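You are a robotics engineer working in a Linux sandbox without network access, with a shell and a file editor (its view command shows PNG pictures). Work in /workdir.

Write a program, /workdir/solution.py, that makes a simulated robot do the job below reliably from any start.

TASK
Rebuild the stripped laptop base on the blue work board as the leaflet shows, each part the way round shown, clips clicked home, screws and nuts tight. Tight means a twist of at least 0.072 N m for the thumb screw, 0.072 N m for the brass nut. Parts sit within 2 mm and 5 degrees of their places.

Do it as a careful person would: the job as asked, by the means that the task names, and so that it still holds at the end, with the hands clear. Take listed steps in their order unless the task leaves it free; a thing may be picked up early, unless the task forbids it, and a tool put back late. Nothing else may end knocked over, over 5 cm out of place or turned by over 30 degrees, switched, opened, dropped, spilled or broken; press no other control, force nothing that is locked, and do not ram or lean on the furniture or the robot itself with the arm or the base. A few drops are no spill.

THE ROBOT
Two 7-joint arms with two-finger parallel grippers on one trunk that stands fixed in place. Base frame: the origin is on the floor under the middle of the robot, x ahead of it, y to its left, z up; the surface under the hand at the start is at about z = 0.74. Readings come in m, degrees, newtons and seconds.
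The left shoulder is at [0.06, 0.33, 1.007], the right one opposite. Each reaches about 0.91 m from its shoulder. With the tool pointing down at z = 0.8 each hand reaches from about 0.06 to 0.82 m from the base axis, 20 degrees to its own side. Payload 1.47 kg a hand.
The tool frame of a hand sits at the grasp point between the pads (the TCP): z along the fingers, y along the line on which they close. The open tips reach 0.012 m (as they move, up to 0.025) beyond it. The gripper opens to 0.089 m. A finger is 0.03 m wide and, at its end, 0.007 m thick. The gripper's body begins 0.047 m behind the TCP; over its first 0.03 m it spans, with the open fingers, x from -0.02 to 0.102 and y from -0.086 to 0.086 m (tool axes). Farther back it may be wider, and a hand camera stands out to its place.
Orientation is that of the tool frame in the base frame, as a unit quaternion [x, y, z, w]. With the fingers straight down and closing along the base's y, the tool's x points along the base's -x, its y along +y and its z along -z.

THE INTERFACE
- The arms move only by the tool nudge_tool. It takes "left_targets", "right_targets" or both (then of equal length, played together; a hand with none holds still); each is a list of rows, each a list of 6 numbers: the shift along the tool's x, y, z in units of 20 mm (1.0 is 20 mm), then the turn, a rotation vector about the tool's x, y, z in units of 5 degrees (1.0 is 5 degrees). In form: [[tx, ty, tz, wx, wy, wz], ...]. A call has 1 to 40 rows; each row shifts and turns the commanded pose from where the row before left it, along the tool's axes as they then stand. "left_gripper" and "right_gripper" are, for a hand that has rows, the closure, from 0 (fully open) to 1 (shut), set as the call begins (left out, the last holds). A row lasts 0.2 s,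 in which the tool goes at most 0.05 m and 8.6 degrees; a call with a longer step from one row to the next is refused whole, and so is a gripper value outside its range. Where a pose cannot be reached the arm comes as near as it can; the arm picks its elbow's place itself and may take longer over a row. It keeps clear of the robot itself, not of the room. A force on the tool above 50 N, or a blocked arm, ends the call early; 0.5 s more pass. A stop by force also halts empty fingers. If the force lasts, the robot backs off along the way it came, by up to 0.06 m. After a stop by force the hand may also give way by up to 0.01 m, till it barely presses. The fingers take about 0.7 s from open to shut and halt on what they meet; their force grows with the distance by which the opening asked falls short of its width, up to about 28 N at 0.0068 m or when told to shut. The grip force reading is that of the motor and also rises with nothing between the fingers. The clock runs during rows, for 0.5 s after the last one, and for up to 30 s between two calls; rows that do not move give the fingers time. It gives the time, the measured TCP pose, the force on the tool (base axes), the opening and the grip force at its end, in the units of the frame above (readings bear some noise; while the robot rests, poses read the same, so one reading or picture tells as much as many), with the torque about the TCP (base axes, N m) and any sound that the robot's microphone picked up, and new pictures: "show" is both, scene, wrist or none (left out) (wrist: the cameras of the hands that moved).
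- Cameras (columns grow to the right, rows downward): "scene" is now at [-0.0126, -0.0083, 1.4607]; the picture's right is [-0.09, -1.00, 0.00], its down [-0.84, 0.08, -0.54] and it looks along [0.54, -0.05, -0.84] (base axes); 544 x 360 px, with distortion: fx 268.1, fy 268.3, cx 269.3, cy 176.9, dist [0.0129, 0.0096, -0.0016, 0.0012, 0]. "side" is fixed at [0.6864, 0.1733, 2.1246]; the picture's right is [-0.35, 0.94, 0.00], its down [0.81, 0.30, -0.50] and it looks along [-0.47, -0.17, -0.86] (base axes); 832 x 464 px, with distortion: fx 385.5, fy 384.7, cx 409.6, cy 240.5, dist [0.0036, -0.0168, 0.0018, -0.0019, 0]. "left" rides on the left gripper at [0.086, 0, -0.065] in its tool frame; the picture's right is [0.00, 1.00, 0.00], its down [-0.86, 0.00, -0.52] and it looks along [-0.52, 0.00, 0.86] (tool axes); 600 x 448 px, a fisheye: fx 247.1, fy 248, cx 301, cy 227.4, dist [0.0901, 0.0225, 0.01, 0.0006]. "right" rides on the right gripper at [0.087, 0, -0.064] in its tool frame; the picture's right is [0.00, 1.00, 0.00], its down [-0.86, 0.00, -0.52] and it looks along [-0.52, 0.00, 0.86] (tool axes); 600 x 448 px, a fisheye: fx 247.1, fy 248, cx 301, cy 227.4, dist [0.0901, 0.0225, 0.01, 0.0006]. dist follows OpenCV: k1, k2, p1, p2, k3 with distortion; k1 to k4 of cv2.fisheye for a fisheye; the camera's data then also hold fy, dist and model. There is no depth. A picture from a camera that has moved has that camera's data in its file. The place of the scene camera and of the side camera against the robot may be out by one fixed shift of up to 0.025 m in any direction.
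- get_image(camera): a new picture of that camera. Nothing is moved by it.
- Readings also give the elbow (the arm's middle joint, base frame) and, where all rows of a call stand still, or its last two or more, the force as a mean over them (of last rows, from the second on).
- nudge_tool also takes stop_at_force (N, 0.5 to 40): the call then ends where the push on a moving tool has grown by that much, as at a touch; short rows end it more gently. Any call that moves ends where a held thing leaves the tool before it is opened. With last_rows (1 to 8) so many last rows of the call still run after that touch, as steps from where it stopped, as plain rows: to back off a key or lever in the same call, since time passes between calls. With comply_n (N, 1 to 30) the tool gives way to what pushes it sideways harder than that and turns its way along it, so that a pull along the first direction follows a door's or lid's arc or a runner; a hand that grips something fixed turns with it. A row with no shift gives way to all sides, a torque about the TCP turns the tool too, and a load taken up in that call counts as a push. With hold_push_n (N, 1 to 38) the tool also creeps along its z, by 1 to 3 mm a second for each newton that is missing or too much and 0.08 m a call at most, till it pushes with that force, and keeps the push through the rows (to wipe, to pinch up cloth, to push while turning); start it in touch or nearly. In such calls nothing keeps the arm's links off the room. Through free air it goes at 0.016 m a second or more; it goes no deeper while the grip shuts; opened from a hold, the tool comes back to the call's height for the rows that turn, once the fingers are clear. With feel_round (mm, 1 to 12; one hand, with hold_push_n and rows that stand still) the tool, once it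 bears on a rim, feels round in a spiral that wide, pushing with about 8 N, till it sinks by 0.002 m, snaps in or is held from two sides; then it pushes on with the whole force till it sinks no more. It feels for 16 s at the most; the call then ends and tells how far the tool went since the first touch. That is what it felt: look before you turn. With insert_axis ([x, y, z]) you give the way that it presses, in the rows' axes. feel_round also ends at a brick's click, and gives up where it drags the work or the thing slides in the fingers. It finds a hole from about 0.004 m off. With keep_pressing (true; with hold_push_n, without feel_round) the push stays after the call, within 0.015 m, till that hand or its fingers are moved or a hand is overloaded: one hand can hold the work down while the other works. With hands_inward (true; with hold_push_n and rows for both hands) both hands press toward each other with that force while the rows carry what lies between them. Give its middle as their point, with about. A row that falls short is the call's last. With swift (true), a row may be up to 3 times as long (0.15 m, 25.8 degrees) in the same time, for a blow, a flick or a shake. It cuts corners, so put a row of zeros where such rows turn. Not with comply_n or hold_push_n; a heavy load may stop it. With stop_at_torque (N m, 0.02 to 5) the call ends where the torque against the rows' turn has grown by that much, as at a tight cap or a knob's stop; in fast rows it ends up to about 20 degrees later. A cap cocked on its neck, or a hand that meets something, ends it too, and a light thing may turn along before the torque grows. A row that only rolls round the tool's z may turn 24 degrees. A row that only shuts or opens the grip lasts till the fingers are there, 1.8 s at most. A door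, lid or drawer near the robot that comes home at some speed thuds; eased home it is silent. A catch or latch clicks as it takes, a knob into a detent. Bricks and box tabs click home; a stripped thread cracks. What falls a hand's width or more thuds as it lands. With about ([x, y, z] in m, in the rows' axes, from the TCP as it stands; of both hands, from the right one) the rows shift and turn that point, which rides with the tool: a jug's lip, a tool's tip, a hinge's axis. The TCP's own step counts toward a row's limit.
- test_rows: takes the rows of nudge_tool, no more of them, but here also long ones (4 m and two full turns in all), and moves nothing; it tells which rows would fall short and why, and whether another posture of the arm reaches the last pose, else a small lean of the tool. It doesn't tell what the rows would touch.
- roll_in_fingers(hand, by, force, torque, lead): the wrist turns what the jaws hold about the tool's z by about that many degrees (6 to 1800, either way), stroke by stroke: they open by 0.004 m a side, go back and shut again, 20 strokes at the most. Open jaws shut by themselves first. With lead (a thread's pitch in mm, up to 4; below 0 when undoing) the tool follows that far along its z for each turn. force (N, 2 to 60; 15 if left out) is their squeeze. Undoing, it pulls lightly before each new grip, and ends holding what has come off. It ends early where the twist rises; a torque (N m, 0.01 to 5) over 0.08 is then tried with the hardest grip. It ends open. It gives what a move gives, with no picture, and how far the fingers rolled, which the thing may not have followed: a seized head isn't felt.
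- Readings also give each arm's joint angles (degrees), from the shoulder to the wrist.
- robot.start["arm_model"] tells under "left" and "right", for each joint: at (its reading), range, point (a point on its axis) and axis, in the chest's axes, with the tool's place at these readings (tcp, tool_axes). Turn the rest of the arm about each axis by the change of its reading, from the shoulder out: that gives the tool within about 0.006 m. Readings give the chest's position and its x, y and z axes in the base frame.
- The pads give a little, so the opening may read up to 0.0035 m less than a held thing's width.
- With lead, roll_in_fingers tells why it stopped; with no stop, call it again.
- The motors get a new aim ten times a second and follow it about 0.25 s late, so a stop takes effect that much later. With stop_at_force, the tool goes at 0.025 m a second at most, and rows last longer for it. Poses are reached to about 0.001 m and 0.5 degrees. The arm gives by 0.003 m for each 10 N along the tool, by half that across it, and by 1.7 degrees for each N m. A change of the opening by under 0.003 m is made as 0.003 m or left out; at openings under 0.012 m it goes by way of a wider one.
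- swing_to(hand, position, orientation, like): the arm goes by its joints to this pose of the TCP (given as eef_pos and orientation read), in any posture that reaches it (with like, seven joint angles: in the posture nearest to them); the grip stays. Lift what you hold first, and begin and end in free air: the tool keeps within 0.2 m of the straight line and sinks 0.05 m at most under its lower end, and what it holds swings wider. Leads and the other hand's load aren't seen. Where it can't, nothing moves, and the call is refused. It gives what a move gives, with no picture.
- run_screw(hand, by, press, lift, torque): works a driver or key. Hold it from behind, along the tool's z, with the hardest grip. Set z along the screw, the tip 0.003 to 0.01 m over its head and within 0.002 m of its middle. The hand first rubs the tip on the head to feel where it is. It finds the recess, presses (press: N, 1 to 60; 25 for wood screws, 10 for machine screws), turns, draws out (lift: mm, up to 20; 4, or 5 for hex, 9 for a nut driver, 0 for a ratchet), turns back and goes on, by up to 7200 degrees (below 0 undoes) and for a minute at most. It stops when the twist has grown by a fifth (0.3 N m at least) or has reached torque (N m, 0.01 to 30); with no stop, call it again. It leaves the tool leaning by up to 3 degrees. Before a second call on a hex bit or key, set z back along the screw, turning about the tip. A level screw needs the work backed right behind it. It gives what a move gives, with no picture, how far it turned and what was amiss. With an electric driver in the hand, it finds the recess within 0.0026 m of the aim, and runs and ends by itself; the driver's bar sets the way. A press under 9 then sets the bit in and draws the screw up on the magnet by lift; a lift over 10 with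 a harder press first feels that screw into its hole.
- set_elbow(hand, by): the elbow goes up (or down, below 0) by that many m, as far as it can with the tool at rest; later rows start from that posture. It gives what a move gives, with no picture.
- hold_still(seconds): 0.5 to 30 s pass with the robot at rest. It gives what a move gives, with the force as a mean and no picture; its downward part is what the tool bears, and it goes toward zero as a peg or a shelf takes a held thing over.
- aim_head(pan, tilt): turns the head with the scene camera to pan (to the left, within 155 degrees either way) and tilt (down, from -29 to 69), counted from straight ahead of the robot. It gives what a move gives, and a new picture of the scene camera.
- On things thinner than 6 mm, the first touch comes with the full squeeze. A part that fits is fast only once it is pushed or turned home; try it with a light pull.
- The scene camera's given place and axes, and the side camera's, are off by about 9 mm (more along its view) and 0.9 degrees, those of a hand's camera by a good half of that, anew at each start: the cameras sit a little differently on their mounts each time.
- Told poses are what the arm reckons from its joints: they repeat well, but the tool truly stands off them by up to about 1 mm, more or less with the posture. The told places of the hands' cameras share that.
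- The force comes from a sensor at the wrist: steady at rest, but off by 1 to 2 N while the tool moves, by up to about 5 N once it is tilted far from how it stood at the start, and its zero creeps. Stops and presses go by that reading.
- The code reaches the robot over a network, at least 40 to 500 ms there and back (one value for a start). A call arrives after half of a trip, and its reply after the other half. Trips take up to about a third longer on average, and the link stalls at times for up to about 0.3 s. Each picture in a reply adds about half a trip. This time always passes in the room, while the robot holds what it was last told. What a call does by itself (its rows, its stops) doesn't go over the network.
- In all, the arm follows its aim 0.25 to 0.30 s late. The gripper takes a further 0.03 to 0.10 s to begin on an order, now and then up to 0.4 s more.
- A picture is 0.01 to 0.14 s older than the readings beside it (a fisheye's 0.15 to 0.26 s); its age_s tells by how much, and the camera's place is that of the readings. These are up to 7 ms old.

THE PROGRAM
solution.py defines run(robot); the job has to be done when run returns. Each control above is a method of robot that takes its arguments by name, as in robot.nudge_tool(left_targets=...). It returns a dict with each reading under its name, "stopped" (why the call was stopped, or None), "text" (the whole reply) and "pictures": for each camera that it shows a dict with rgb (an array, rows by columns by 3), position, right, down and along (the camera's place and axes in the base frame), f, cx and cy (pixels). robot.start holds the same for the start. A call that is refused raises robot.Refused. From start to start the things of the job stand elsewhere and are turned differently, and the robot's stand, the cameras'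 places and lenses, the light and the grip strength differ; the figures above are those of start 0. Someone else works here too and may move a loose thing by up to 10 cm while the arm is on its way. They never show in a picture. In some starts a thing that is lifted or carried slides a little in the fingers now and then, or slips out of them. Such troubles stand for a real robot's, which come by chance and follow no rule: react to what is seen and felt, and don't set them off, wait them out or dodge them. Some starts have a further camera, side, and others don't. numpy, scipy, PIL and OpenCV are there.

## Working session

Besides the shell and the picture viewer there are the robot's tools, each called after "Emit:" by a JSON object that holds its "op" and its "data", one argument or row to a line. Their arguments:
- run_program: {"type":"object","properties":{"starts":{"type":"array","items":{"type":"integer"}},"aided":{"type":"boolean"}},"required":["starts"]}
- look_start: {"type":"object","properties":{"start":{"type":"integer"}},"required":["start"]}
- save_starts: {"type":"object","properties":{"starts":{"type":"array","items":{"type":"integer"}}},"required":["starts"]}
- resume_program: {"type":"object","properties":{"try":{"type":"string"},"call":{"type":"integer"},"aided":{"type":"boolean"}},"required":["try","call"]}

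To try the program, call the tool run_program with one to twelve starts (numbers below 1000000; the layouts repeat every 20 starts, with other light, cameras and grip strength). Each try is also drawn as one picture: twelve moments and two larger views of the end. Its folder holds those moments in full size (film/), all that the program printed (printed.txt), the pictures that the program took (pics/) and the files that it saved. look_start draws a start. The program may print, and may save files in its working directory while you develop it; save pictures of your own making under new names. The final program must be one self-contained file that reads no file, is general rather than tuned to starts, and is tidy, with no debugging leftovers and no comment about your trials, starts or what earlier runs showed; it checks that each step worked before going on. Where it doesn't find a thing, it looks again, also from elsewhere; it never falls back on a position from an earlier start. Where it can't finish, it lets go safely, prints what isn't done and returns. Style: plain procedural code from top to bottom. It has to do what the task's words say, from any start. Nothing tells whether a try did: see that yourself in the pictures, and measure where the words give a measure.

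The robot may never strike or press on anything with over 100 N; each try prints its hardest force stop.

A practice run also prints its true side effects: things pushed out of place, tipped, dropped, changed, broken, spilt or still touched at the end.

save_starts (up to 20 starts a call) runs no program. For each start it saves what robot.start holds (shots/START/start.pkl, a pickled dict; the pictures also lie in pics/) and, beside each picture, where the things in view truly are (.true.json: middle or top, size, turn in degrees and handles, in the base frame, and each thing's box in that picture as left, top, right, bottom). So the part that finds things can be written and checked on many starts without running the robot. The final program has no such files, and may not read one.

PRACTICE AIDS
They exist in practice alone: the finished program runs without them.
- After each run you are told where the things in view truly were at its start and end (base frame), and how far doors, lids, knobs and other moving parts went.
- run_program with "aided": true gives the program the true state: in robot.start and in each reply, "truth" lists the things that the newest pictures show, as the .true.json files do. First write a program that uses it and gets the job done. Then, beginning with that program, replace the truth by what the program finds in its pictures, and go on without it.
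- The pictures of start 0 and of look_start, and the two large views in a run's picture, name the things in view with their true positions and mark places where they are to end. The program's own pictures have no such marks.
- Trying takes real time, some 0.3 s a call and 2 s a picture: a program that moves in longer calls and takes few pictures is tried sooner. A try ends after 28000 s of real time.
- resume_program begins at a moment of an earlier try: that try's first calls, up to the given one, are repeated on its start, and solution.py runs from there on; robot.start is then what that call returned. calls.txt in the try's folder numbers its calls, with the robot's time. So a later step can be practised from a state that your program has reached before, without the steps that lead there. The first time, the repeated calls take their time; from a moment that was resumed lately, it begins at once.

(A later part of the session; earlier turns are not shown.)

```bash
cd /workdir/dev; cat p9_handle.py z_run.py; cat mkrun.py build.sh mk.sh
```

```text
# ---------------------------------------------------------------- taking things

def look_at(hand, thing):
    return account_for([look(hand)], thing)[0]


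def above(hand, thing, tool):
    """A pose with the camera close over a thing, and the wrist turned as for the given pose of the tool."""
    point = middle_of(thing["name"], thing["pose"]) if thing["name"] != "heat sink" else carry(thing["pose"], [40, -22, 0])
    height = max(corners_of(SHAPES[thing["name"]], thing["pose"])[:, 2].max(), level_of_board() + 15) + 42
    pose = shift(*point[:2], height) @ turn("z", yaw_of(tool @ DOWN)) @ DOWN
    return clear_of_things(within_reach(hand, pose @ shift(-70, 0, 0)), FULL_GAP, 10)


def look_round(hand, thing):
    """Pictures of a small thing from all sides."""
    views, wrists = [], (35, 130, 230, 325)
    for wrist in wrists if present_wrist_angle(hand) < 180 else wrists[::-1]:
        pose = upright(hand, middle_of(thing["name"], thing["pose"]) + [0, 0, 48], wrist)
        travel(hand, clear_of_things(within_reach(hand, pose), FULL_GAP, 12), height=62)
        views.append(look_at(hand, thing))
    return views


def approach(thing, seat):
    """Looks closely at a thing till a hand stands right over it, ready to take it. Returns the plan, or None."""
    name, plan = thing["name"], plan_grasp(thing, seat, HANDS)
    if plan is None:
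        return None
    hand = plan["hand"]
    park(other_hand(hand))
    travel(hand, above(hand, thing, plan["tool"]), FULL_GAP)
    views = [look_at(hand, thing)]
    for _ in range(5):
        sighting = examine(thing, views)
        unsure = sighting["rating"] < 3.5 or tilt_of(sighting["pose"]) > 30
        if name in ("jack", "nut") and len(views) == 1 and sighting["rating"] > 2 and unsure:
            views += look_round(hand, thing)
            sighting = examine(thing, views)
        if len(views) > 1 and agreement_with(name, sighting["pose"], views[-1]) < 0.25:
            note("moved?", agreement_with(name, sighting["pose"], views[-1]))
            views = views[-1:]
            sighting = examine(thing, views)
        if sighting["rating"] < 2:
            return None
        thing["pose"] = sighting["pose"]
        plan = plan_grasp(thing, seat, [hand])
        if plan is None:
            return None
        ready = clear_of_things(plan["tool"] @ shift(0, 0, -22), plan["gap"] + 25, 4)
        note("plan", plan["hand"], plan["purpose"], plan["held"], plan["gap"], plan["cost"], agreement_with(name, sighting["pose"], views[-1]))
        if len(views) > 1 and close(ready, tool_pose(hand), 8, 12):
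            move({hand: [ready @ shift(0, 0, 3)]}, {hand: plan["gap"]}, stride=4, rest=1)
            return plan
        travel(hand, ready, min(plan["gap"] + 25, FULL_GAP), height=62)
        views.append(look_at(hand, thing))
    return None


def holds(plan):
    return max(plan["width"] - 3, 0.8) < gap_of(plan["hand"]) < plan["width"] + 2


def seen_in_hand(thing, grip, view):
    """The pose in the tool's frame at which a view shows a held thing, and how well it agrees."""
    view = {**view, "blockers": view["blockers"][:1]}
    pose, agreement = fit(SHAPES[thing["name"]], view["tool"] @ grip, [view], [2, 0.5, 1.5, 1, 3, 1], (6, 3, 2, 1.5), view["tool"])
    return inverse(view["tool"]) @ pose, agreement


def take(thing, plan):
    """Closes the hand on a thing, and notes how the thing sits in it. Tells whether it holds."""
    hand = plan["hand"]
    short = advance(hand, plan["tool"], 4, 4)
    note("down", short, (inverse(plan["tool"]) @ tool_pose(hand))[:3, 3], gap_of(hand), reading(hand, "force"))
    if short < 2:
        set_gap(hand, max(plan["width"] - 8, 0))
        error = inverse(tool_pose(hand)) @ plan["tool"]
        note("shut", error, gap_of(hand), reading(hand, "force"), reading(hand, "grasp_force"))
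        if holds(plan):
            plan["grip"] = shift(error[0, 3], 0, error[2, 3]) @ turn("y", rotation_of(error)[1]) @ inverse(plan["held"])
            plan["seen"], plan["agreement"] = seen_in_hand(thing, plan["grip"], look(hand))
            note("in hand", (plan["seen"] - plan["grip"])[:3, 3], rotation_of(plan["seen"] @ inverse(plan["grip"])), plan["agreement"])
            thing["pose"], world["snapped"] = plan["pose"], False
            return True
        set_gap(hand, plan["gap"])
    thing["failed"].append((plan["tool"], plan["gap"]))
    withdraw(hand, 30)
    return False


def still_held(thing, plan):
    """Notes where a held thing now is, or about where it has fallen. Tells whether it is still in the hand."""
    thing["pose"] = tool_pose(plan["hand"]) @ plan["grip"]
    if not holds(plan):
        note("LOST", thing["name"], thing["pose"], gap_of(plan["hand"]))
        corners = corners_of(SHAPES[thing["name"]], thing["pose"])
        thing["pose"][2, 3] -= (corners[:, 2] - heights_under(corners, all_but(thing))).min()
    return holds(plan)


def bring(thing, plan, pose):
    """Carries a held thing to a pose of the tool. Tells whether it is still in the hand."""
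    hand = plan["hand"]
    withdraw(hand, 12)
    if still_held(thing, plan):
        depth = tool_pose(hand)[2, 3] - corners_of(SHAPES[thing["name"]], thing["pose"])[:, 2].min()
        travel(hand, pose, height=50 + max(depth, 25), stride=30)
    return still_held(thing, plan)


def release(plan):
    set_gap(plan["hand"], min(plan["width"] + 4.5, FULL_GAP))
    withdraw(plan["hand"], 24, 2)


def lay_down(thing, plan, seat):
    """Lays a held thing on a free part of the board."""
    name, hand = thing["name"], plan["hand"]
    place = free_place(thing, hand, seat)
    lying = laid_flat(name, upright(hand, place, 100 if present_wrist_angle(hand) < 180 else 260) @ plan["grip"])
    lying = shift(*(place - middle_of(name, lying))[:2], place[2] - corners_of(SHAPES[name], lying)[:, 2].min()) @ lying
    pose = lying @ inverse(plan["grip"])
    if bring(thing, plan, shift(0, 0, 14) @ pose):
        advance(hand, pose, 4, 3)
        note("laid", (tool_pose(hand) - pose)[:3, 3], reading(hand, "force"))
        thing["pose"] = lying
        release(plan)


def hand_over(thing, plan, seat):
    """Turns a held thing's top toward the other hand, which takes it from there. Returns that hand's plan, or None."""
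    name, giver, taker = thing["name"], plan["hand"], other_hand(plan["hand"])
    inverted = plan["grip"][2, 2] > 0.5
    height, yaw, lean, across = (190, 90, 90, [1, 0, 0]) if inverted else (125, -90, -45, [0, 0, -1])
    if not bring(thing, plan, shift(430, 0, level_of_board() + height) @ turn("z", yaw * side_of(giver)) @ DOWN @ turn("y", lean)):
        return None
    held = frame([0, 0, 0], [0, 0, -1], plan["grip"][:3, :3].T @ across)
    corners = corners_of(SHAPES[name][:1], inverse(held))
    width, views = np.ptp(corners[:, 1]), []
    held = held @ shift(0, 0, corners[:, 2].min() + TAKEN - tip_length(width - 1))
    for x, z in ((-70, -35), (0, -22)):
        travel(taker, thing["pose"] @ held @ shift(x, 0, z), min(width + 33, FULL_GAP))
        views.append(look(taker))
        thing["pose"], agreement = fit(SHAPES[name], thing["pose"], views, [3, 3, 3, 1, 1, 0.01], (9, 5, 3, 1.5), thing["pose"],
                                       [(fingers(gap_of(giver), 0.6), tool_pose(giver))])
        note("offered", (inverse(tool_pose(giver)) @ thing["pose"] - plan["grip"])[:3, 3], agreement, inverse(thing["pose"] @ held) @ tool_pose(taker))
    direct = name in THREADED and best_turn(name, taker, seat, held, 322)[0] < 25
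    taking = {"hand": taker, "pose": thing["pose"], "held": held, "tool": thing["pose"] @ held, "width": width, "gap": width + 8,
              "purpose": "put" if direct else "move"}
    move({taker: [taking["tool"] @ shift(0, 0, -15)]}, {taker: taking["gap"]}, stride=4, rest=1)
    if agreement > 0.25 and take(thing, taking):
        set_gap(giver, min(plan["width"] + 10, FULL_GAP))
        move({giver: [shift(*-35 * thing["pose"][:3, 2]) @ aim_of(giver)]}, stride=10)
        park(giver)
        return taking
    park(taker)
    lay_down(thing, plan, seat)
    return None


# ---------------------------------------------------------------- fitting parts

def refit_host(step, views, extra=()):
    """Fits the base or the mainboard to views from near a seat, and lets all that is fitted follow."""
    host = host_of(step)
    blockers = [(SHAPES[t["name"]], t["pose"]) for t in built() if t is not host and t is not world["base"]]
    pose, agreement = fit(SHAPES[host["name"]], host["pose"], views, [2, 2, 0.6, 0.15, 0.15, 0.6], (6, 3, 2, 1.5), blockers=blockers + list(extra))
    note("host", host["name"], (pose @ shift(*step[2]))[:3, 3] - seat_of(step)[:3, 3], rotation_of(inverse(host["pose"]) @ pose), agreement)
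    if agreement > 0.3:
        change = pose @ inverse(host["pose"])
        for thing in built():
            thing["pose"] = change @ thing["pose"]


def follow_slip(thing, plan, view, afresh):
    """Corrects the grip for any slide since the thing was taken; afresh, it goes by this view alone."""
    seen, agreement = seen_in_hand(thing, plan["grip"], view)
    if agreement < 0.7 * plan["agreement"]:
        fits = [seen_in_hand(thing, shift(x, 0, z) @ plan["grip"], view) for x in (-8, -4, 0, 4, 8) for z in (0, 4)]
        seen, agreement = max(fits, key=lambda pair: pair[1])
    note("slip", (seen - plan["seen"])[:3, 3], rotation_of(seen @ inverse(plan["seen"])), agreement, gap_of(plan["hand"]))
    if agreement > 0.3 and (afresh or not close(seen, plan["seen"], 0.9, 2.5)):
        plan["grip"] = seen if afresh else seen @ inverse(plan["seen"]) @ plan["grip"]
        plan["seen"] = seen


def start_thread(hand):
    """Turns a screw or nut that stands on its thread by most of a turn. Tells whether it then holds against a light pull."""
    start = aim_of(hand)
    down = pushed(hand, start, 2.5)
    play({hand: [start] + [down @ turn("z", angle) for angle in range(0, 286, 15)]}, stop_at_torque=0.15)
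    note("turned", inverse(start) @ tool_pose(hand), reading(hand, "force"), reading(hand, "moment"))
    end = shift(*(start - down)[:3, 3]) @ aim_of(hand)
    move({hand: [end @ shift(0, 0, -2.5)]}, stride=2.5, rest=2)
    pull = -reading(hand, "force")[2]
    note("pulled", inverse(start) @ tool_pose(hand), reading(hand, "force"))
    move({hand: [end]})
    return pull > 1.2


def put(thing, step, plan):
    """Brings a held part on to its seat and lets it go there. Tells whether it did."""
    name, hand = thing["name"], plan["hand"]
    entry, force, landing = ENTRIES[name]
    wrist = 322 if name in THREADED else present_wrist_angle(hand)
    turned = turn("z", best_turn(name, hand, seat_of(step), inverse(plan["grip"]), wrist)[1])

    def goal(height):
        return shift(0, 0, height) @ seat_of(step) @ turned @ inverse(plan["grip"])

    def offset():
        return inverse(seat_of(step) @ turned) @ tool_pose(hand) @ plan["grip"]

    for attempt in range(2):
        if not bring(thing, plan, within_reach(hand, goal(entry + 32) @ shift(-55, 0, 0))):
            return False
        views = [look(hand)]
        move({hand: [goal(entry + 32), goal(entry + 7)]}, stride=30, rest=2)
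        if not still_held(thing, plan):
            return False
        views.append(look(hand))
        follow_slip(thing, plan, views[-1], attempt > 0 or name in ("mainboard", "heat sink"))
        for view in views:
            view["blockers"].append((SHAPES[name], view["tool"] @ plan["grip"]))
        refit_host(step, views)
        move({hand: [goal(entry + 3), goal(-4)]}, stride=1.5, stop_at_force=force)
        note("touch", offset(), reading(hand, "force"), reading(hand, "moment"), gap_of(hand))
        if offset()[2, 3] > landing and holds(plan) and name not in LIGHTLY_HELD:
            stay(hand, 3, hold_push_n=force + 1, feel_round=2.5)
            note("felt", offset(), reading(hand, "force"))
            stay(hand, 3, hold_push_n=1)
            note("eased", offset(), reading(hand, "force"))
        landed = offset()[2, 3] <= landing or world["snapped"]
        if not holds(plan) or landed and (name not in THREADED or start_thread(hand) or name == "screw"):
            release(plan)
            thing["pose"] = seat_of(step) @ turned
            return True
    lay_down(thing, plan, seat_of(step))
    return False


def seated(thing, step, height=None):
    """Whether a part lies in its seat, or so near that pressing or screwing brings it home."""
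    name, error = thing["name"], inverse(seat_of(step)) @ thing["pose"]
    twist = 0 if name in ROUND else wrap(yaw_of(error), 180 if name in TURNS else 360)
    height = height or (7 if name in THREADED else 3.5 if name in PRESSES else 2)
    return math.hypot(*error[:2, 3]) <= (2 if name in CLIPPED else 1.6) and error[2, 3] <= height and abs(twist) <= 3.5 and tilt_of(error) <= 7


def inspect(thing, step, hand):
    """Looks from two sides at a part under the hand, and notes its pose. Tells whether the pictures show it clearly."""
    name, views = thing["name"], [look(hand)]
    travel(hand, above(hand, thing, tool_pose(hand)), FULL_GAP, height=62)
    views.append(look(hand))
    refit_host(step, views, [(SHAPES[name], thing["pose"])])
    seen, agreement = fit(SHAPES[name], thing["pose"], views, [2, 2, 2, 2, 2, 3], (8, 4, 2, 1.5))
    note("CHECK", name, inverse(seat_of(step)) @ seen, agreement, true_place(name, seen))
    if agreement > 0.3:
        thing["pose"] = seen
    return agreement > 0.3


def over_seat(step, hand, bearing, gap, height):
    """The pose with the fingertips at a height over a seat and closing along a bearing, the easier way round."""
    poses = [seat_of(step) @ shift(0, 0, height + tip_length(gap)) @ turn("z", bearing + 90 + flip) @ DOWN for flip in (0, 180)]
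    return min(poses, key=lambda pose: effort(hand, pose))


def press(step, hand, stages):
    """Presses a part down with the fingertips, harder at each stage of force and stride, till it snaps in."""
    bearing, gap, top = PRESSES[step[0]]
    pose = over_seat(step, hand, bearing, gap, top)
    start = pushed(hand, pose, -4)
    travel(hand, start @ shift(0, 0, -6), gap, 3, 62)
    for force, stride in stages:
        if not world["snapped"]:
            move({hand: [start, pushed(hand, pose, 36)]}, stride=stride, stop_at_force=force)
            note("pressed", force, (tool_pose(hand) - pose)[:3, 3], reading(hand, "force"))
    withdraw(hand, 24, 2)


def tighten(step, hand):
    """Rolls a screw or nut between the fingertips till it is tight, and tries that once more. Tells whether it is."""
    stops = 0
    for _ in range(6):
        pose = over_seat(step, hand, 90, 20, THREADED[step[0]])
        travel(hand, pose @ shift(0, 0, -18), 20, 3, 62)
        short = advance(hand, pose, 3, 2)
        if short > 1:
            withdraw(hand, 0.5)
        note("set", short, (tool_pose(hand) - pose)[:3, 3], reading(hand, "force"), reading(hand, "joint angles"))
        text = ask("roll_in_fingers", hand=hand, by=120 if stops else 1440, force=25, torque=0.12, lead=0.05)["text"]
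        note("rolled", (tool_pose(hand) - pose)[:3, 3], gap_of(hand), reading(hand, "force"), reading(hand, "joint angles"))
        withdraw(hand, 18)
        stops = stops + 1 if "twist" in text else 0
        if stops == 2 or "nothing" in text:
            break
    return stops == 2


def secure(thing, step, hand):
    """Looks whether a part is in its seat, and presses or screws it home. Tells whether it is home."""
    name = thing["name"]
    if not (inspect(thing, step, hand) and seated(thing, step)):
        return False
    if name in THREADED:
        return tighten(step, hand)
    if name in CLIPPED:
        if not world["snapped"]:
            press(step, hand, ((26, 3), (38, 3), (40, 5)))
        return world["snapped"]
    if name in PRESSES and not seated(thing, step, 1):
        press(step, hand, ((8, 2),))
        return inspect(thing, step, hand) and seated(thing, step, 1.6)
    return True


def next_part(step):
    """The loose part for a step: the nearest to its seat, unless that can't be taken. None if none is found."""
    def loose():
        return [thing for thing in world["things"] if thing["name"] == step[0] and not thing.get("fitted")]

    def cost(thing):
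        distance = math.dist(thing["pose"][:2, 3], seat_of(step)[:2, 3])
        return distance + 1000 * (len(thing["failed"]) >= 3 and distance > 40)

    if all(len(thing["failed"]) == 3 for thing in loose()):
        look_for(step[0])
    return min(loose(), key=cost, default=None)


def move_part(thing, step, plan):
    """Takes a part, and puts it on its seat or where it is better had. Returns the hand that seated it, or None."""
    if not take(thing, plan):
        return None
    if plan["purpose"] == "hand over":
        plan = hand_over(thing, plan, seat_of(step))
    if plan and plan["purpose"] == "move":
        lay_down(thing, plan, seat_of(step))
    elif plan and put(thing, step, plan):
        return plan["hand"]
    return None


def do_step(step):
    """Finds a part and fits it, beginning anew from wherever it lies if something goes wrong. Tells whether it did."""
    name, world["snapped"] = step[0], False
    for _ in range(10):
        thing = next_part(step)
        if thing is None:
            return False
        plan = approach(thing, seat_of(step))
        if plan is None:
            world["things"] = all_but(thing)
            look_for(name, middle_of(name, thing["pose"]))
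            continue
        hand = plan["hand"] if seated(thing, step) else move_part(thing, step, plan)
        if hand and secure(thing, step, hand):
            thing["fitted"] = True
            return True
    return False


def run(robot):
    world.update(robot=robot, readings=dict(robot.start), mounts={}, rays={}, aims={}, snapped=False)
    steps = list(STEPS)
    if take_stock():
        while steps and do_step(steps[0]):
            steps.pop(0)
    if "board" in world:
        for hand in HANDS:
            park(hand)
    print("Not done: " + ", ".join(step[0] for step in steps) if steps else "All parts are fitted.")
"""python mkrun.py 'plan dict or ALL' [states: L=path ...] -> e_run.py   (L f: fresh start with a saved stock)"""
import sys,pickle,zlib,base64
plans=sys.argv[1]; states={}
if plans=='ALL': plans='{L: list(range(19)) for L in range(20)}'
for a in sys.argv[2:]:
    L,p=a.split('='); st=pickle.load(open('/workdir/runs/'+p,'rb'))
    st['dev']={k:st['dev'][k] for k in ('calls','pics')}
    if 'stock' in p and L.endswith('f'): st['dev']={'calls':0,'pics':0}; st['fresh']=True; st['aims']={}
    states[int(L.rstrip('f'))]=base64.b64encode(zlib.compress(pickle.dumps(st))).decode()
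open('/workdir/dev/e_run.py','w').write(f"""STATES={states!r}
PLANS={plans}
def run(robot):
    L = list(STATES)[0] if len(PLANS) == 1 and STATES else layout(robot)
    begin(robot, STATES.get(L)); world["layout"] = L
    try:
        if L not in STATES:
            if not take_stock(): print("NO STOCK"); return
            save_state("stock")
        elif world.pop("fresh", None):
            for hand in HANDS: swing(hand, parking_pose(hand, 180 - 140 * side_of(hand), 200))
        for i in PLANS[L]:
            if isinstance(i, str): exec(i); continue
            note("STEP", i, STEPS[i][0]); ok = do_step(STEPS[i]); save_state(i)
            if not ok: print("FAILED", i, STEPS[i][0]); note("FAILED", i)
            if not ok and i in (7, 10, 11): break
        for hand in HANDS: park(hand)
        note("END")
    except Exception:
        traceback.print_exc()
""")
cd /workdir/dev; sh mk.sh; cat core.py devhead.py $1 > ../solution.py; python -c "import ast;ast.parse(open('../solution.py').read())"; python -m pyflakes ../solution.py 2>/dev/null
cd /workdir/dev; cat p1_geom.py p2_models.py p2b_colour.py p2c_tones.py p3_fit.py $(ls p[4-9]*.py 2>/dev/null) > core.py
```

```bash
cd /workdir/dev; cat devhead.py; cat data.py; cat lg.sh; cat ed.py; ls; ls ../runs; nproc
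```

```text
import pickle, time, traceback, zlib, base64
np.set_printoptions(precision=2, suppress=True, linewidth=200)
DEV = {"calls": 0, "pics": 0, "t0": time.time(), "keys": set()}
def show(x):
    if isinstance(x, np.ndarray) and x.shape == (4, 4): return f"[{x[:3,3]} r{rotation_of(x).round(1)}]"
    if isinstance(x, (float, np.floating)): return f"{x:.2f}"
    return str(x)
def note(*items):
    with open("log.txt", "a") as f: f.write(f"{DEV['calls']:4d} p{DEV['pics']:03d} {world['readings']['time']:6.1f} " + " ".join(show(x) for x in items) + "\n")
_ask = ask
def ask(control, **arguments):
    DEV["calls"] += 1
    reply = _ask(control, **arguments)
    with open("replies.txt", "a") as f: f.write(f"#{DEV['calls']} {control} { {k: (len(v) if 'targets' in k else v) for k, v in arguments.items()} }\n{reply['text']}\n")
    if "truth" in reply: DEV["truth"] = reply["truth"]
    odd = [l for l in reply["text"].splitlines() if not l.startswith(("time", "left_", "right_", "chest", "head pan", "left joints", "right joints", "taken")) and "as much as was asked" not in l and l.strip()]
    if odd and control != "get_image": note("   !!", control, " | ".join(odd)[:300])
    return reply
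_look = look
def look(camera):
    view = _look(camera)
    DEV["pics"] += 1
    keep = {k: v for k, v in view.items() if k not in ("picture", "tones", "usual")}
    keep["png"] = cv2.imencode(".png", view["picture"].astype(np.uint8))[1]
    keep["things"] = world.get("things"); keep["truth"] = DEV.pop("truth", None); DEV["last"] = keep["truth"]; keep["gap"] = gap_of(camera) if camera in HANDS else 0
    pickle.dump(keep, open(f"p{DEV['pics']:03d}.pkl", "wb"))
    return view
def save_state(tag):
    pickle.dump({**{k: v for k, v in world.items() if k not in ("robot", "rays", "readings")}, "dev": dict(DEV), "arm_model": world["readings"]["arm_model"]}, open(f"state_{tag}.pkl", "wb"))
    note("STATE", tag, "real", round(time.time() - DEV["t0"]))
def begin(robot, state=None):
    world.update(robot=robot, readings=dict(robot.start), mounts={}, rays={}, aims={}, snapped=False)
    if state:
        state = pickle.loads(zlib.decompress(base64.b64decode(state)))
        DEV.update(state.pop("dev"), t0=time.time()); world["readings"].setdefault("arm_model", state.pop("arm_model")); world.update(state)
def layout(robot):
    return min(range(20), key=lambda i: np.abs(np.array(LEFT0[i]) - robot.start["left_eef_pos"][:2]).sum() + np.abs(np.array(RIGHT0[i]) - robot.start["right_eef_pos"][:2]).sum())
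LEFT0=[[0.4585, 0.0592], [0.443, 0.1347], [0.4449, 0.1281], [0.3911, 0.2476], [0.4453, 0.123], [0.4014, 0.2306], [0.4541, 0.4521], [0.3797, 0.2662], [0.4179, 0.3115], [0.4389, 0.1459], [0.4365, 0.153], [0.4457, 0.1246], [0.5137, 0.3527], [0.3791, 0.0994], [0.4695, 0.2282], [0.4174, 0.1999], [0.4487, 0.1146], [0.4032, 0.2276], [0.4194, 0.1954], [0.3621, 0.1504]]
RIGHT0=[[0.4277, -0.3881], [0.3568, -0.1607], [0.3937, -0.2439], [0.3893, -0.0488], [0.4071, -0.2205], [0.431, -0.1688], [0.4607, -0.0426], [0.4325, -0.1648], [0.3814, -0.0894], [0.396, -0.2402], [0.4288, -0.1741], [0.4361, -0.1571], [0.4603, -0.0446], [0.4003, -0.2313], [0.4591, -0.1857], [0.4308, -0.1716], [0.4291, -0.3414], [0.4617, -0.1922], [0.4502, -0.1084], [0.537, -0.2983]]
TRUE_NAMES = {'speaker':'laptop speaker','mainboard':'laptop mainboard'}
def true_place(name, pose):
    things = DEV.get("last") or []
    things = things["things"] if isinstance(things, dict) else things
    near = [t for t in things if name in t["name"] and "base" not in t["name"]]
    if not near: return ""
    t = min(near, key=lambda t: math.dist(np.array(t["centre"]) * 1000, pose[:3, 3]))
    o = OFFS[world["layout"]]
    return f"TRUE {np.array(t['centre']) * 1000 - [490 + o[0], -80 + o[1], 751]} yaw {t.get('yaw')} tilt {t.get('tilt')}"
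OFFS={0:(0,0),1:(-50,100),11:(-50,100),2:(100,50),3:(100,200),4:(-50,150),5:(50,150),8:(50,150),12:(50,150),6:(0,200),18:(0,200),7:(100,150),9:(50,50),10:(100,100),15:(100,100),17:(100,100),13:(-50,0),14:(50,100),16:(100,0),19:(0,50)}
import sys,glob,pickle,time,json,re; sys.path.insert(0,'/workdir/dev')
import core
from core import *
import view as V
np.set_printoptions(precision=2,suppress=True,linewidth=170)
O={0:(0,0),1:(-50,100),11:(-50,100),2:(100,50),3:(100,200),4:(-50,150),5:(50,150),8:(50,150),12:(50,150),6:(0,200),18:(0,200),7:(100,150),9:(50,50),10:(100,100),15:(100,100),17:(100,100),13:(-50,0),14:(50,100),16:(100,0),19:(0,50)}
def true_base(s): return shift(490+O[s%20][0],-80+O[s%20][1],751)
def begin(start):
    world.clear(); world.update(readings=dict(start),mounts={},rays={},aims={},snapped=False)
def load(run,pat='v*.pkl'):
    out=[]
    for f in sorted(glob.glob(f'/workdir/runs/{run}/{pat}')):
        p,r=pickle.load(open(f,'rb')); world['readings'].update(r); n=f.split('/')[-1][:-4]
        v=make_view(n.split('_')[-1],p); v['name']=n; v['rgb']=p['rgb']; out.append(v)
    return out
def overlay(view,items,c,size,N=300,g=0.75):
    p=dict(view,rgb=view['picture'].astype(np.uint8),position=view['pose'][:3,3]/1000,right=view['pose'][:3,0],down=view['pose'][:3,1],along=view['pose'][:3,2])
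    c=np.array(c)/1000; size/=1000
    im=V.fv(p,c,size,size/N,g); o,ex,ey,n=V.facing(p,c,size,size/N); d=c-p['position']; d/=np.linalg.norm(d)
    for solids,pose in items:
        pts=carry(pose,outline(solids,pose,view)[0])/1000
        r=pts-p['position']; q=p['position']+r*((c-p['position'])@d/(r@d))[:,None]-o
        for u,v in zip(q@ex/(ex@ex),q@ey/(ey@ey)):
            if 0<=u<n-1 and 0<=v<n-1: im[int(v+.5),int(u+.5)]=(255,0,255)
    return im
NAMES={'laptop speaker':'speaker','red port card':'port card','orange switch card':'switch card','laptop mainboard':'mainboard','socket processor':'processor','laptop heat sink':'heat sink','laptop fan':'fan','power jack':'jack','small drive':'drive','thumb screw':'screw','brass nut':'nut','laptop memory':'memory','radio card':'radio card','clock cell':'cell','long battery':'battery'}
def truth(s):
    out=[]
    for f in glob.glob(f'/workdir/shots/{s%20}/pics/*.true.json'):
        for t in json.load(open(f))['things']:
            n=[v for k,v in NAMES.items() if k in t['name'] or t['name'].endswith(v)]
            if n and not any(o[0]==n[0] and math.dist(o[1],np.array(t['centre'])*1000)<3 for o in out): out.append((n[0],np.array(t['centre'])*1000,t.get('yaw'),t.get('tilt')))
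    return out
def box_middle(name,pose):
    c=corners_of(SHAPES[name]); return carry(pose,(c.min(0)+c.max(0))/2)
def survey008(s):
    M=pickle.load(open('/workdir/dev/mounts008.pkl','rb')); run=f'008_start{s}'; begin(pickle.load(open(f'/workdir/runs/{run}/start.pkl','rb')))
    for h in HANDS: world['mounts'][h]=M[s,h][0]
    return load(run),M[s,'left'][1]
def pic(run,n):
    k=pickle.load(open(f'/workdir/runs/{run}/p{n:03d}.pkl','rb')); rgb=cv2.imdecode(k['png'],1)
    v=dict(k,picture=rgb.astype(np.float32),rgb=rgb,name=f'p{n}'); v['tones']=tones_of(v['picture'])
    world.setdefault('rays',{})
    if v['camera'] not in world['rays']: world['rays'][v['camera']]=lines_of_sight(v)
    return v
def raw(run,ns,cols=2,scale=1.0,g=0.75,crop=None):
    ims=[]
    for n in ns:
        r,n=(n if isinstance(n,tuple) else (run,n))
        im=V.gam(pic(r,n)['rgb'],g)
        if crop: im=im[crop[1]:crop[3],crop[0]:crop[2]]
        im=cv2.resize(im,None,fx=scale,fy=scale,interpolation=cv2.INTER_CUBIC); cv2.putText(im,f'{r} p{n}',(5,15),0,0.5,(255,255,0)); ims.append(im)
    V.sheet(ims,cols)
def setw(run,v):
    st=pickle.load(open(f'/workdir/runs/{run}/state_stock.pkl','rb'))
    world.update(board=st['board'],things=list(v['things'] or st['things']),mounts=st['mounts'],readings={'arm_model':st['arm_model']})
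    world['base']=[t for t in world['things'] if t['name']=='base'][0]
def logl(run): return open(f'/workdir/runs/{run}/log.txt').read().splitlines()
# lg.sh RUN STEP [max lines] [width] [extra exclude]
awk -v s="STEP $2 " 'index($0,s){p=1} p{print} p&&/STATE/{exit}' /workdir/runs/$1/log.txt | grep -v -E "examined|elbow|${5:-zzzz}" | sed -E 's/ +/ /g; s/\[ /[/g; s/ \]/]/g; s/^ //; s/nudge_tool //; s/hand out of reach, approached as far as the arm can/OOR/; s/\(1 is at the shoulder\)//; s/the commanded pose is.*//; s/tool went since the first touch/went/' | head -n ${3:-40} | cut -c1-${4:-170}
import re
def sub(f,a,b):
    s=open(f).read(); assert s.count(a)==1,(f,s.count(a),a[:60]); open(f,'w').write(s.replace(a,b))
def fun(f,name,new):
    s=open(f).read(); i=s.index(f'\ndef {name}(')+1; m=re.search(r'\n\n\n(?=\S)',s[i:]); j=i+m.start() if m else len(s.rstrip())
    open(f,'w').write(s[:i]+new.strip('\n')+s[j:] if new else s[:i]+s[j+3:])
ba.py
ba_left.pkl
ba_right.pkl
base.py
build.sh
cal_005_start0.pkl
cal_006_start0.pkl
col0.pkl
col1.pkl
colstat.py
core.py
cs2.py
data.py
devhead.py
e1.py
e2.py
e_run.py
ed.py
found008_0.pkl
found008_2.pkl
found008_3.pkl
found008_4.pkl
found008_5.pkl
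found008_9.pkl
gt.py
gt008_0.pkl
gt008_2.pkl
gt008_3.pkl
gt008_4.pkl
gt008_5.pkl
gt008_9.pkl
jt.py
lg.sh
lint.py
mfit.py
mk.sh
mkrun.py
mot.py
mounts008.pkl
old
p1_geom.py
p2_models.py
p2b_colour.py
p2c_tones.py
p3_fit.py
p4_robot.py
p5_look.py
p6_calib.py
p7_plan.py
p8_about.py
p9_handle.py
rep.py
sd.pkl
sd.py
t.py
t1.py
t2.py
t2h.py
tc.py
td.py
tf.py
ts.py
view.py
z_run.py
002_start3
003_start0
004_start0
005_start0
006_start0
007_start0
008_start0
008_start2
008_start3
008_start4
008_start5
008_start9
009_start0
009_start1
009_start10
009_start13
009_start16
009_start19
009_start3
009_start6
010_start2
010_start3
010_start4
010_start5
010_start6
010_start7
010_start8
011_start0
011_start1
011_start10
011_start13
011_start16
011_start19
011_start2
011_start3
011_start4
011_start6
011_start9
012_start0
012_start12
012_start13
012_start2
012_start4
012_start9
2
```

```bash
cd /workdir/dev; cat ts.py; echo ------; cat td.py; echo -----; cat sd.py; ls ../runs/012_start*/ | head -40
```

```text
"""stock search offline: python ts.py run..."""
from data import *
LOG=[]
core.note=lambda *a: LOG.append(a)
def stock_views(run):
    st=pickle.load(open(f'/workdir/runs/{run}/state_stock.pkl','rb')); world.clear(); world.update(mounts=st['mounts'],rays={},base=st['base'],things=[st['base']])
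    st['base']['fitted']=True
    vs=[pic(run,n) for n in (1,2,6,7,*range(11,23))]
    vs=[remounted(v,world['mounts'][v['camera']]) for v in vs]
    pose,ag=fit(SHAPES['board'],st['base']['pose'],vs,[2,2,0.01,0.01,0.01,0.5],(5,3,2,1.5))
    world['board']={'name':'board','pose':pose}
    explain('base',world['base']['pose'],vs,3000)
    return vs,ag
ORDER=("mainboard", "battery", "drive", "fan", "heat sink", "foam", "memory", "port card", "switch card","processor", "radio card", "cell", "speaker", "nut", "jack", "sticker", "screw", "pad")
if __name__=='__main__':
  for run in sys.argv[1:]:
    s=int(run.split('start')[1]); t0=time.time(); vs,ag=stock_views(run)
    for name in ORDER: search(name,vs,max(1,sum(st[0]==name for st in STEPS)))
    T=truth(s); out=[]
    for t in world['things']:
        if t['name'] in SMALL:
            d=min([(np.linalg.norm(box_middle(t['name'],t['pose'])-c),tl) for n,c,y,tl in T if n==t['name']],default=(99,0))
            out.append(f"{t['name'][:2]} {t['rating']:.1f} e{d[0]:.0f} t{tilt_of(t['pose']):.0f}/{d[1]}")
    miss=[n for n,c,y,tl in T if not any(t['name']==n and np.linalg.norm(box_middle(n,t['pose'])-c)<12 for t in world['things'])]
    miss+=[n for n in set(x[0] for x in STEPS) if sum(t['name']==n for t in world['things'])<sum(x[0]==n for x in STEPS)]
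    low=min((round(t['rating'],1),t['name']) for t in world['things'])
    print(run,low,f"{time.time()-t0:.0f}s board",(world['board']['pose']-true_base(s))[:3,3].round(1),round(yaw_of(world['board']['pose']),2),round(ag,2),'|',', '.join(out),'MISS',miss)
------
"""search for dropped things"""
from data import *
core.note=lambda *a:None
for sure in ((15,1,-0.3),(10,0.6,0.1),(20,0.4,0.3)):
  core.SURE,core.TRUST,core.GATE=sure
  for run,name,ns,c in (('012_start0','memory',range(226,230),(494,-81,766)),('012_start0','memory',range(230,246),(494,-81,766)),('012_start2','screw',range(304,320),(664,93,757)),('012_start9','screw',range(143,147),(491,-93,766)),('012_start9','screw',range(147,163),(491,-93,766))):
    vs=[pic(run,n) for n in ns]; setw(run,vs[0]); t=time.time(); account_for(vs); t1=time.time()
    S=find(name,vs,on_board(0,0,0)[:2],(115,160),level_of_board()+10,8)
    print(sure,run[4:],name,len(vs),f'{t1-t:.0f}s {time.time()-t1:.0f}s',[(round(float(s['rating']),1),round(math.dist(middle_of(name,s['pose']),c))) for s in S[:6]])
-----
"""dataset of close looks at screws"""
from data import *
out=[]
for run in [f'012_start{s}' for s in (0,2,4,9,12,13)]:
    for l in logl(run):
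        m=re.search(r'p(\d+) .*examined screw (\d) (\S+) \[\[(.*?)\] r\[(.*?)\]',l)
        if m:
            k=pickle.load(open(f'/workdir/runs/{run}/p{int(m[1]):03d}.pkl','rb')); T=k['truth']; T=T['things'] if isinstance(T,dict) else T or []
            pose=shift(*np.array(m[4].split(),float))@spin(np.array(m[5].split(),float)); mid=middle_of('screw',pose)
            tr=[(np.array(t['centre'])*1000,t.get('yaw'),t.get('tilt')) for t in T if 'screw' in t['name'] and math.dist(np.array(t['centre'])*1000,mid)<16]
            out.append((run,int(m[1]),int(m[2]),float(m[3]),pose,tr[0] if tr else None))
pickle.dump(out,open('sd.pkl','wb'))
def stripes(v,pose):
    eye=carry(inverse(pose),v['pose'][:3,3]); a=math.atan2(eye[1],eye[0])+np.arcsin(np.linspace(-0.75,0.75,25))
    z=np.linspace(3.2,8.4,8)[:,None]; pts=np.stack([6.15*np.cos(a)+0*z,6.15*np.sin(a)+0*z,z+0*a],-1)
    g=sample(v['tones'],project(v,carry(pose,pts)))[...,0]
    bends=g[:,2:-2]-(g[:,:-4]+g[:,4:])/2
    return np.median(np.abs(bends.mean(0))),np.median(bends.std(0))
for run,n,k,r,pose,t in out:
    if k==1 and not (run.endswith('t0') and n>113):
        v=pic(run,n); print(run[9:],n,r,None if t is None else (t[0].round(),t[1]),round(math.degrees(math.atan2(pose[1,2],pose[0,2]))),np.round(stripes(v,pose),3))
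../runs/012_start0/:
calls.txt
film
film.png
log.txt
p001.pkl
p002.pkl
p003.pkl
p004.pkl
p005.pkl
p006.pkl
p007.pkl
p008.pkl
p009.pkl
p010.pkl
p011.pkl
p012.pkl
p013.pkl
p014.pkl
p015.pkl
p016.pkl
p017.pkl
p018.pkl
p019.pkl
p020.pkl
p021.pkl
p022.pkl
p023.pkl
p024.pkl
p025.pkl
p026.pkl
p027.pkl
p028.pkl
p029.pkl
p030.pkl
p031.pkl
p032.pkl
p033.pkl
p034.pkl
p035.pkl
```

```bash
cd /workdir/dev; for s in 0 2 4 9 12 13; do echo "== $s"; grep -E "STATE|FAILED|END" ../runs/012_start$s/log.txt | awk '{printf "%s:%s(%s,r%s) ", $4,$5,$3,$7}'; echo; done; sh lg.sh 012_start4 8 60; sh lg.sh 012_start4 9 60
```

```text
== 0
STATE:stock(72.9,r248) STATE:0(158.9,r588) STATE:1(193.7,r696) STATE:2(222.1,r787) STATE:3(258.2,r880) STATE:4(286.3,r949) STATE:5(315.1,r1016) STATE:6(353.9,r1136) STATE:7(384.7,r1222) STATE:8(742.8,r3228) STATE:9(966.0,r3845) FAILED:9(966.0,r) STATE:10(1084.2,r4301) STATE:11(1306.8,r5110) STATE:12(1502.6,r6128) STATE:13(1708.8,r7332) STATE:14(2347.3,r12346) FAILED:14(2347.3,r) STATE:15(3001.7,r18919) FAILED:15(3001.7,r) STATE:16(3225.4,r19617) STATE:17(3254.8,r19732) STATE:18(3290.6,r19899) END:(3294.2,r) 
== 2
STATE:stock(69.0,r237) STATE:0(134.6,r400) STATE:1(165.2,r515) STATE:2(806.2,r1998) FAILED:2(806.2,r) STATE:3(847.2,r2097) STATE:4(871.9,r2167) STATE:5(896.4,r2242) STATE:6(925.4,r2338) STATE:7(955.7,r2428) 
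== 4
STATE:stock(67.6,r252) STATE:0(132.4,r425) STATE:1(161.2,r537) STATE:2(192.2,r653) STATE:3(224.7,r766) STATE:4(249.9,r837) STATE:5(274.4,r902) STATE:6(383.6,r1157) STATE:7(414.7,r1249) STATE:8(643.1,r2671) 
== 9
STATE:stock(81.1,r272) STATE:0(167.9,r611) STATE:1(201.0,r721) STATE:2(236.0,r822) STATE:3(272.8,r918) STATE:4(302.8,r1000) STATE:5(330.5,r1068) STATE:6(586.7,r1683) FAILED:6(586.7,r) STATE:7(626.5,r1787) 
== 12
STATE:stock(69.9,r233) STATE:0(157.4,r562) STATE:1(189.0,r671) STATE:2(219.4,r774) STATE:3(255.8,r880) STATE:4(282.6,r947) STATE:5(307.5,r1018) STATE:6(345.0,r1114) STATE:7(374.8,r1200) STATE:8(638.9,r2801) STATE:9(951.7,r3624) FAILED:9(951.7,r) STATE:10(982.5,r3763) STATE:11(1086.2,r4137) STATE:12(1420.9,r5961) STATE:13(1917.4,r7751) FAILED:13(1917.4,r) STATE:14(1955.2,r7882) STATE:15(1993.5,r8059) STATE:16(2294.4,r9070) FAILED:16(2294.4,r) STATE:17(2331.8,r9209) STATE:18(2367.1,r9337) END:(2371.1,r) 
== 13
STATE:stock(69.5,r247) STATE:0(189.2,r587) STATE:1(217.3,r691) STATE:2(246.4,r783) STATE:3(282.3,r873) STATE:4(310.0,r943) STATE:5(337.8,r1011) STATE:6(376.6,r1107) STATE:7(405.9,r1190) 
242 p088 414.7 STEP 8 screw
245 p089 421.9 plan left hand over [[-23.44 0.16 -10.4] r[0.3 90. -0.3]] 21.37 3.65 0.70
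247 p090 424.5 plan left hand over [[-21.44 0.36 -10.4] r[0.8 90. -0.8]] 18.37 3.53 0.54
249 p090 428.5 down -0.35 [0.25 0.22 0.35] 18.40 [0.2 0. 0.1]
250 p090 429.5 shut [[-0.19 -0.34 -0.25] r[-0.2 0. 0.1]] 12.10 [0.6 0.3 0.1] 16.8
251 p091 429.5 in hand [-0.45 -0.07 -0.23] [0.01 -0.02 -0.02] 0.50
255 p092 443.5 offered [1.32 0.83 -0.84] 0.85 [[-71.04 -0.66 -36.86] r[0.2 0.2 -0.]]
257 p093 445.1 offered [0.87 0.72 -0.75] 0.77 [[-0.31 0.41 -21.68] r[0.3 0.2 -0.]]
259 p093 448.1 down 0.47 [-0.91 0.39 -0.47] 20.30 [0.8 -0.1 0.1]
260 p093 449.1 shut [[0.7 -0.28 0.25] r[-0.3 0.3 0.1]] 12.10 [0.5 0. 0.1] 18.2
261 p094 449.1 in hand [-0.69 0.07 0.22] [0.01 -0.12 -0.] 0.57
271 p096 465.4 slip [0.18 -0.05 -0.33] [0.01 0.04 -0.] 0.50 12.10
271 p096 465.4 host mainboard [-0.02 0.04 -0.07] [0.02 -0.01 0.02] 0.52
272 p096 468.4 touch [[0.44 0.34 3.94] r[-0. -0. 0.4]] [0.5 0.5 0.5] [-0.05 0.09 0.01] 12.10
273 p096 473.9 !! the right went: [0.0, -0.0004, -0.0002] | stopped in row 3 (right hand): it sank and bears again, or is held from two sides; 
273 p096 473.9 felt [[0.34 0.03 2.74] r[0.6 -0.3 0.4]] [0.4 1.3 0.7]
274 p096 475.1 eased [[0.34 0.03 2.74] r[0.6 -0.3 0.4]] [0.2 -0.2 2.8]
275 p096 479.8 turned [[0.87 0.71 0.8] r[0.1 -0.1 -75.5]] [0. 3.1 3.1] [0.07 0.03 0.04]
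276 p096 481.4 pulled [[0.94 0.77 0.1] r[-0.1 -0. -75.3]] [-0.3 5. -4.1]
281 p097 486.9 !! right OOR: row 2 (row 2: joint 1, 7 at its end ; short by 0.036 m and 0.0 degrees)
281 p097 486.9 TRAVEL failed [[35.13 -0.15 -2.62] r[0.4 -0.3 0.]] [175.3 -76.1 -92.5 103.4 -77.4 84.1 173.3]
285 p098 492.7 host mainboard [-0.36 -0.8 0.21] [-0.02 0.04 0.2] 0.58
285 p098 492.7 CHECK screw [[0.57 0.24 2.56] r[0.6 -0.4 29.8]] 0.67 TRUE [-64. 22. 13.] yaw -58.0 tilt 0
288 p098 499.9 set 2.73 [0.14 0.16 2.83] [0.4 0.3 0.5] [42.8 25.5 10.8 114.9 -6.9 40.2 57.4]
289 p098 528.0 !! roll_in_fingers fingers rolled: 297.0 | strokes: 4 | stopped: the twist at the wrist rose to the torque asked for
289 p098 528.0 rolled [-0.06 0.76 2.83] 18.70 [0.7 0.2 0.3] [73.1 27. -21.2 114.4 15. 41.3 144.8]
293 p098 537.0 set 2.53 [0.44 0.46 2.53] [0.9 0.2 0.6] [56.3 25.2 -3.3 114.9 2. 40. 51.2]
294 p098 546.1 !! roll_in_fingers fingers rolled: 120.0 | strokes: 2
294 p098 546.1 rolled [-0.16 0.06 2.73] 19.30 [0.8 0.6 0.4] [70. 26.3 -17.8 114.8 12.1 40.8 164.]
298 p098 555.8 set 2.73 [-0.56 0.66 2.83] [0.6 0.3 0.6] [50.7 25. 2.6 115.2 -1.7 39.7 53.7]
299 p098 572.8 !! roll_in_fingers fingers rolled: 102.0 | strokes: 3 | stopped: the twist at the wrist rose to the torque asked for
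299 p098 572.8 rolled [-0.16 0.36 2.63] 18.70 [0.8 0.4 -0.2] [62.1 25.5 -9.4 114.7 6.1 40.4 121.]
303 p098 581.0 set 2.73 [0.04 0.26 2.73] [0.9 0.3 0.9] [50.3 25.2 3. 114.8 -2.1 40.2 54.1]
304 p098 589.2 !! roll_in_fingers fingers rolled: 120.0 | strokes: 2
304 p098 589.2 rolled [-0.06 0.16 2.83] 18.70 [0.6 -0.1 0.3] [67.5 26. -15.1 114.8 10.4 40.5 165.5]
308 p098 598.8 set 2.43 [0.54 0.56 2.53] [1.1 0.1 1.] [48.6 25.3 4.8 114.8 -3.7 40.2 55.4]
309 p098 615.7 !! roll_in_fingers fingers rolled: 109.0 | strokes: 3 | stopped: the twist at the wrist rose to the torque asked for
309 p098 615.7 rolled [0.04 0.46 2.63] 18.70 [0.6 0.7 0.4] [70.5 26.5 -18.4 114.5 12.8 41.2 175.4]
313 p098 625.4 set 2.53 [-0.26 0.56 2.63] [0.8 0.2 0.6] [51.4 25.2 2. 114.9 -1.8 40.1 54.1]
314 p098 641.8 !! roll_in_fingers fingers rolled: 107.0 | strokes: 3 | stopped: the twist at the wrist rose to the torque asked for
314 p098 641.8 rolled [-0.06 0.36 2.73] 18.70 [1.1 0.3 0.3] [76.5 27.5 -24.7 114.5 17.1 41.6 176.2]
315 p098 643.1 STATE 8 real 2671
315 p098 643.1 STEP 9 screw
318 p099 653.4 plan left hand over [[-21.44 0.32 -10.4] r[0.7 90. -0.7]] 21.37 0.86 0.57
320 p100 656.1 plan left hand over [[-21.44 0.53 -10.4] r[1.1 90. -1.1]] 21.37 0.77 0.66
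322 p100 659.9 down 0.64 [-0.11 0.1 -0.64] 22.00 [0.4 0.3 -0.1]
323 p100 661.1 shut [[0.11 -0.1 0.84] r[-0.3 -0. 0.]] 12.10 [0.3 0.5 0.7] 20.5
324 p101 661.1 in hand [0.05 0.18 0.15] [0. 0.32 -0.15] 0.51
328 p102 675.3 offered [1.91 1.7 0.32] 0.83 [[-68.7 -2.41 -37.49] r[-0.2 -0.4 -0.1]]
330 p103 677.0 offered [0.35 1.59 0.27] 0.74 [[0.8 0.31 -21.31] r[-0. 0.2 0.]]
332 p103 679.9 down 0.24 [-0.01 0.17 -0.24] 20.00 [1.1 0.1 0.5]
333 p103 680.9 shut [[0.15 -0.07 0.38] r[0.1 0.1 -0.1]] 12.10 [0.9 0.3 0.6] 20.4
334 p104 680.9 in hand [-0.55 -0.2 0.2] [-0.05 0.12 0.01] 0.63
343 p106 694.5 slip [0.16 0.03 -0.32] [0.03 -0.22 -0.01] 0.54 12.10
343 p106 694.5 host mainboard [-0.42 -0.21 -0.05] [0.04 -0.02 -0.08] 0.59
344 p106 697.4 touch [[-0.14 -0.31 4.64] r[-0.2 0.3 -0.1]] [0.7 0.3 1.1] [-0.09 0.12 0.01] 12.10
345 p106 706.7 !! the right went: [0.0001, -0.0003, -0.0022] | stopped in row 3 (right hand): it sank and bears again, or is held from two sides; 
345 p106 706.7 felt [[0.13 -0.02 2.15] r[1.1 0.2 0.]] [0.9 0.9 1.2]
346 p106 707.9 eased [[0.07 0.02 2.15] r[1. 0.3 0.]] [1. 0.6 0.9]
347 p106 713.4 turned [[0.4 -0.01 0.] r[0.3 -0.5 -74.9]] [2.1 1.2 4.2] [-0.07 0.15 0.02]
348 p106 715.0 pulled [[0.5 -0.01 0.] r[0.1 -0.3 -75.]] [1.6 1.4 -4.3]
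353 p107 721.0 !! right OOR: row 2 (row 2: joint 1, 7 at its end ; short by 0.02 m and 0.0 degrees)
353 p107 721.0 TRAVEL failed [[20.28 -1.02 -2.14] r[-0.4 -0.4 -0.2]] [175.4 -46.2 -122.9 100.9 -44.6 58.6 175.2]
357 p108 726.9 host mainboard [-0.37 -0.07 0.32] [0.05 -0.09 -0.3] 0.54
357 p108 726.9 CHECK screw [[0.41 0.15 1.59] r[0.1 0. 0.]] 0.74 TRUE [28. -66. 13.] yaw -90.0 tilt 0
360 p108 734.4 set 4.74 [0.42 0.18 4.75] [1.1 0.5 1.] [24.1 25.9 16. 114.7 -10.7 40.9 46.8]
```

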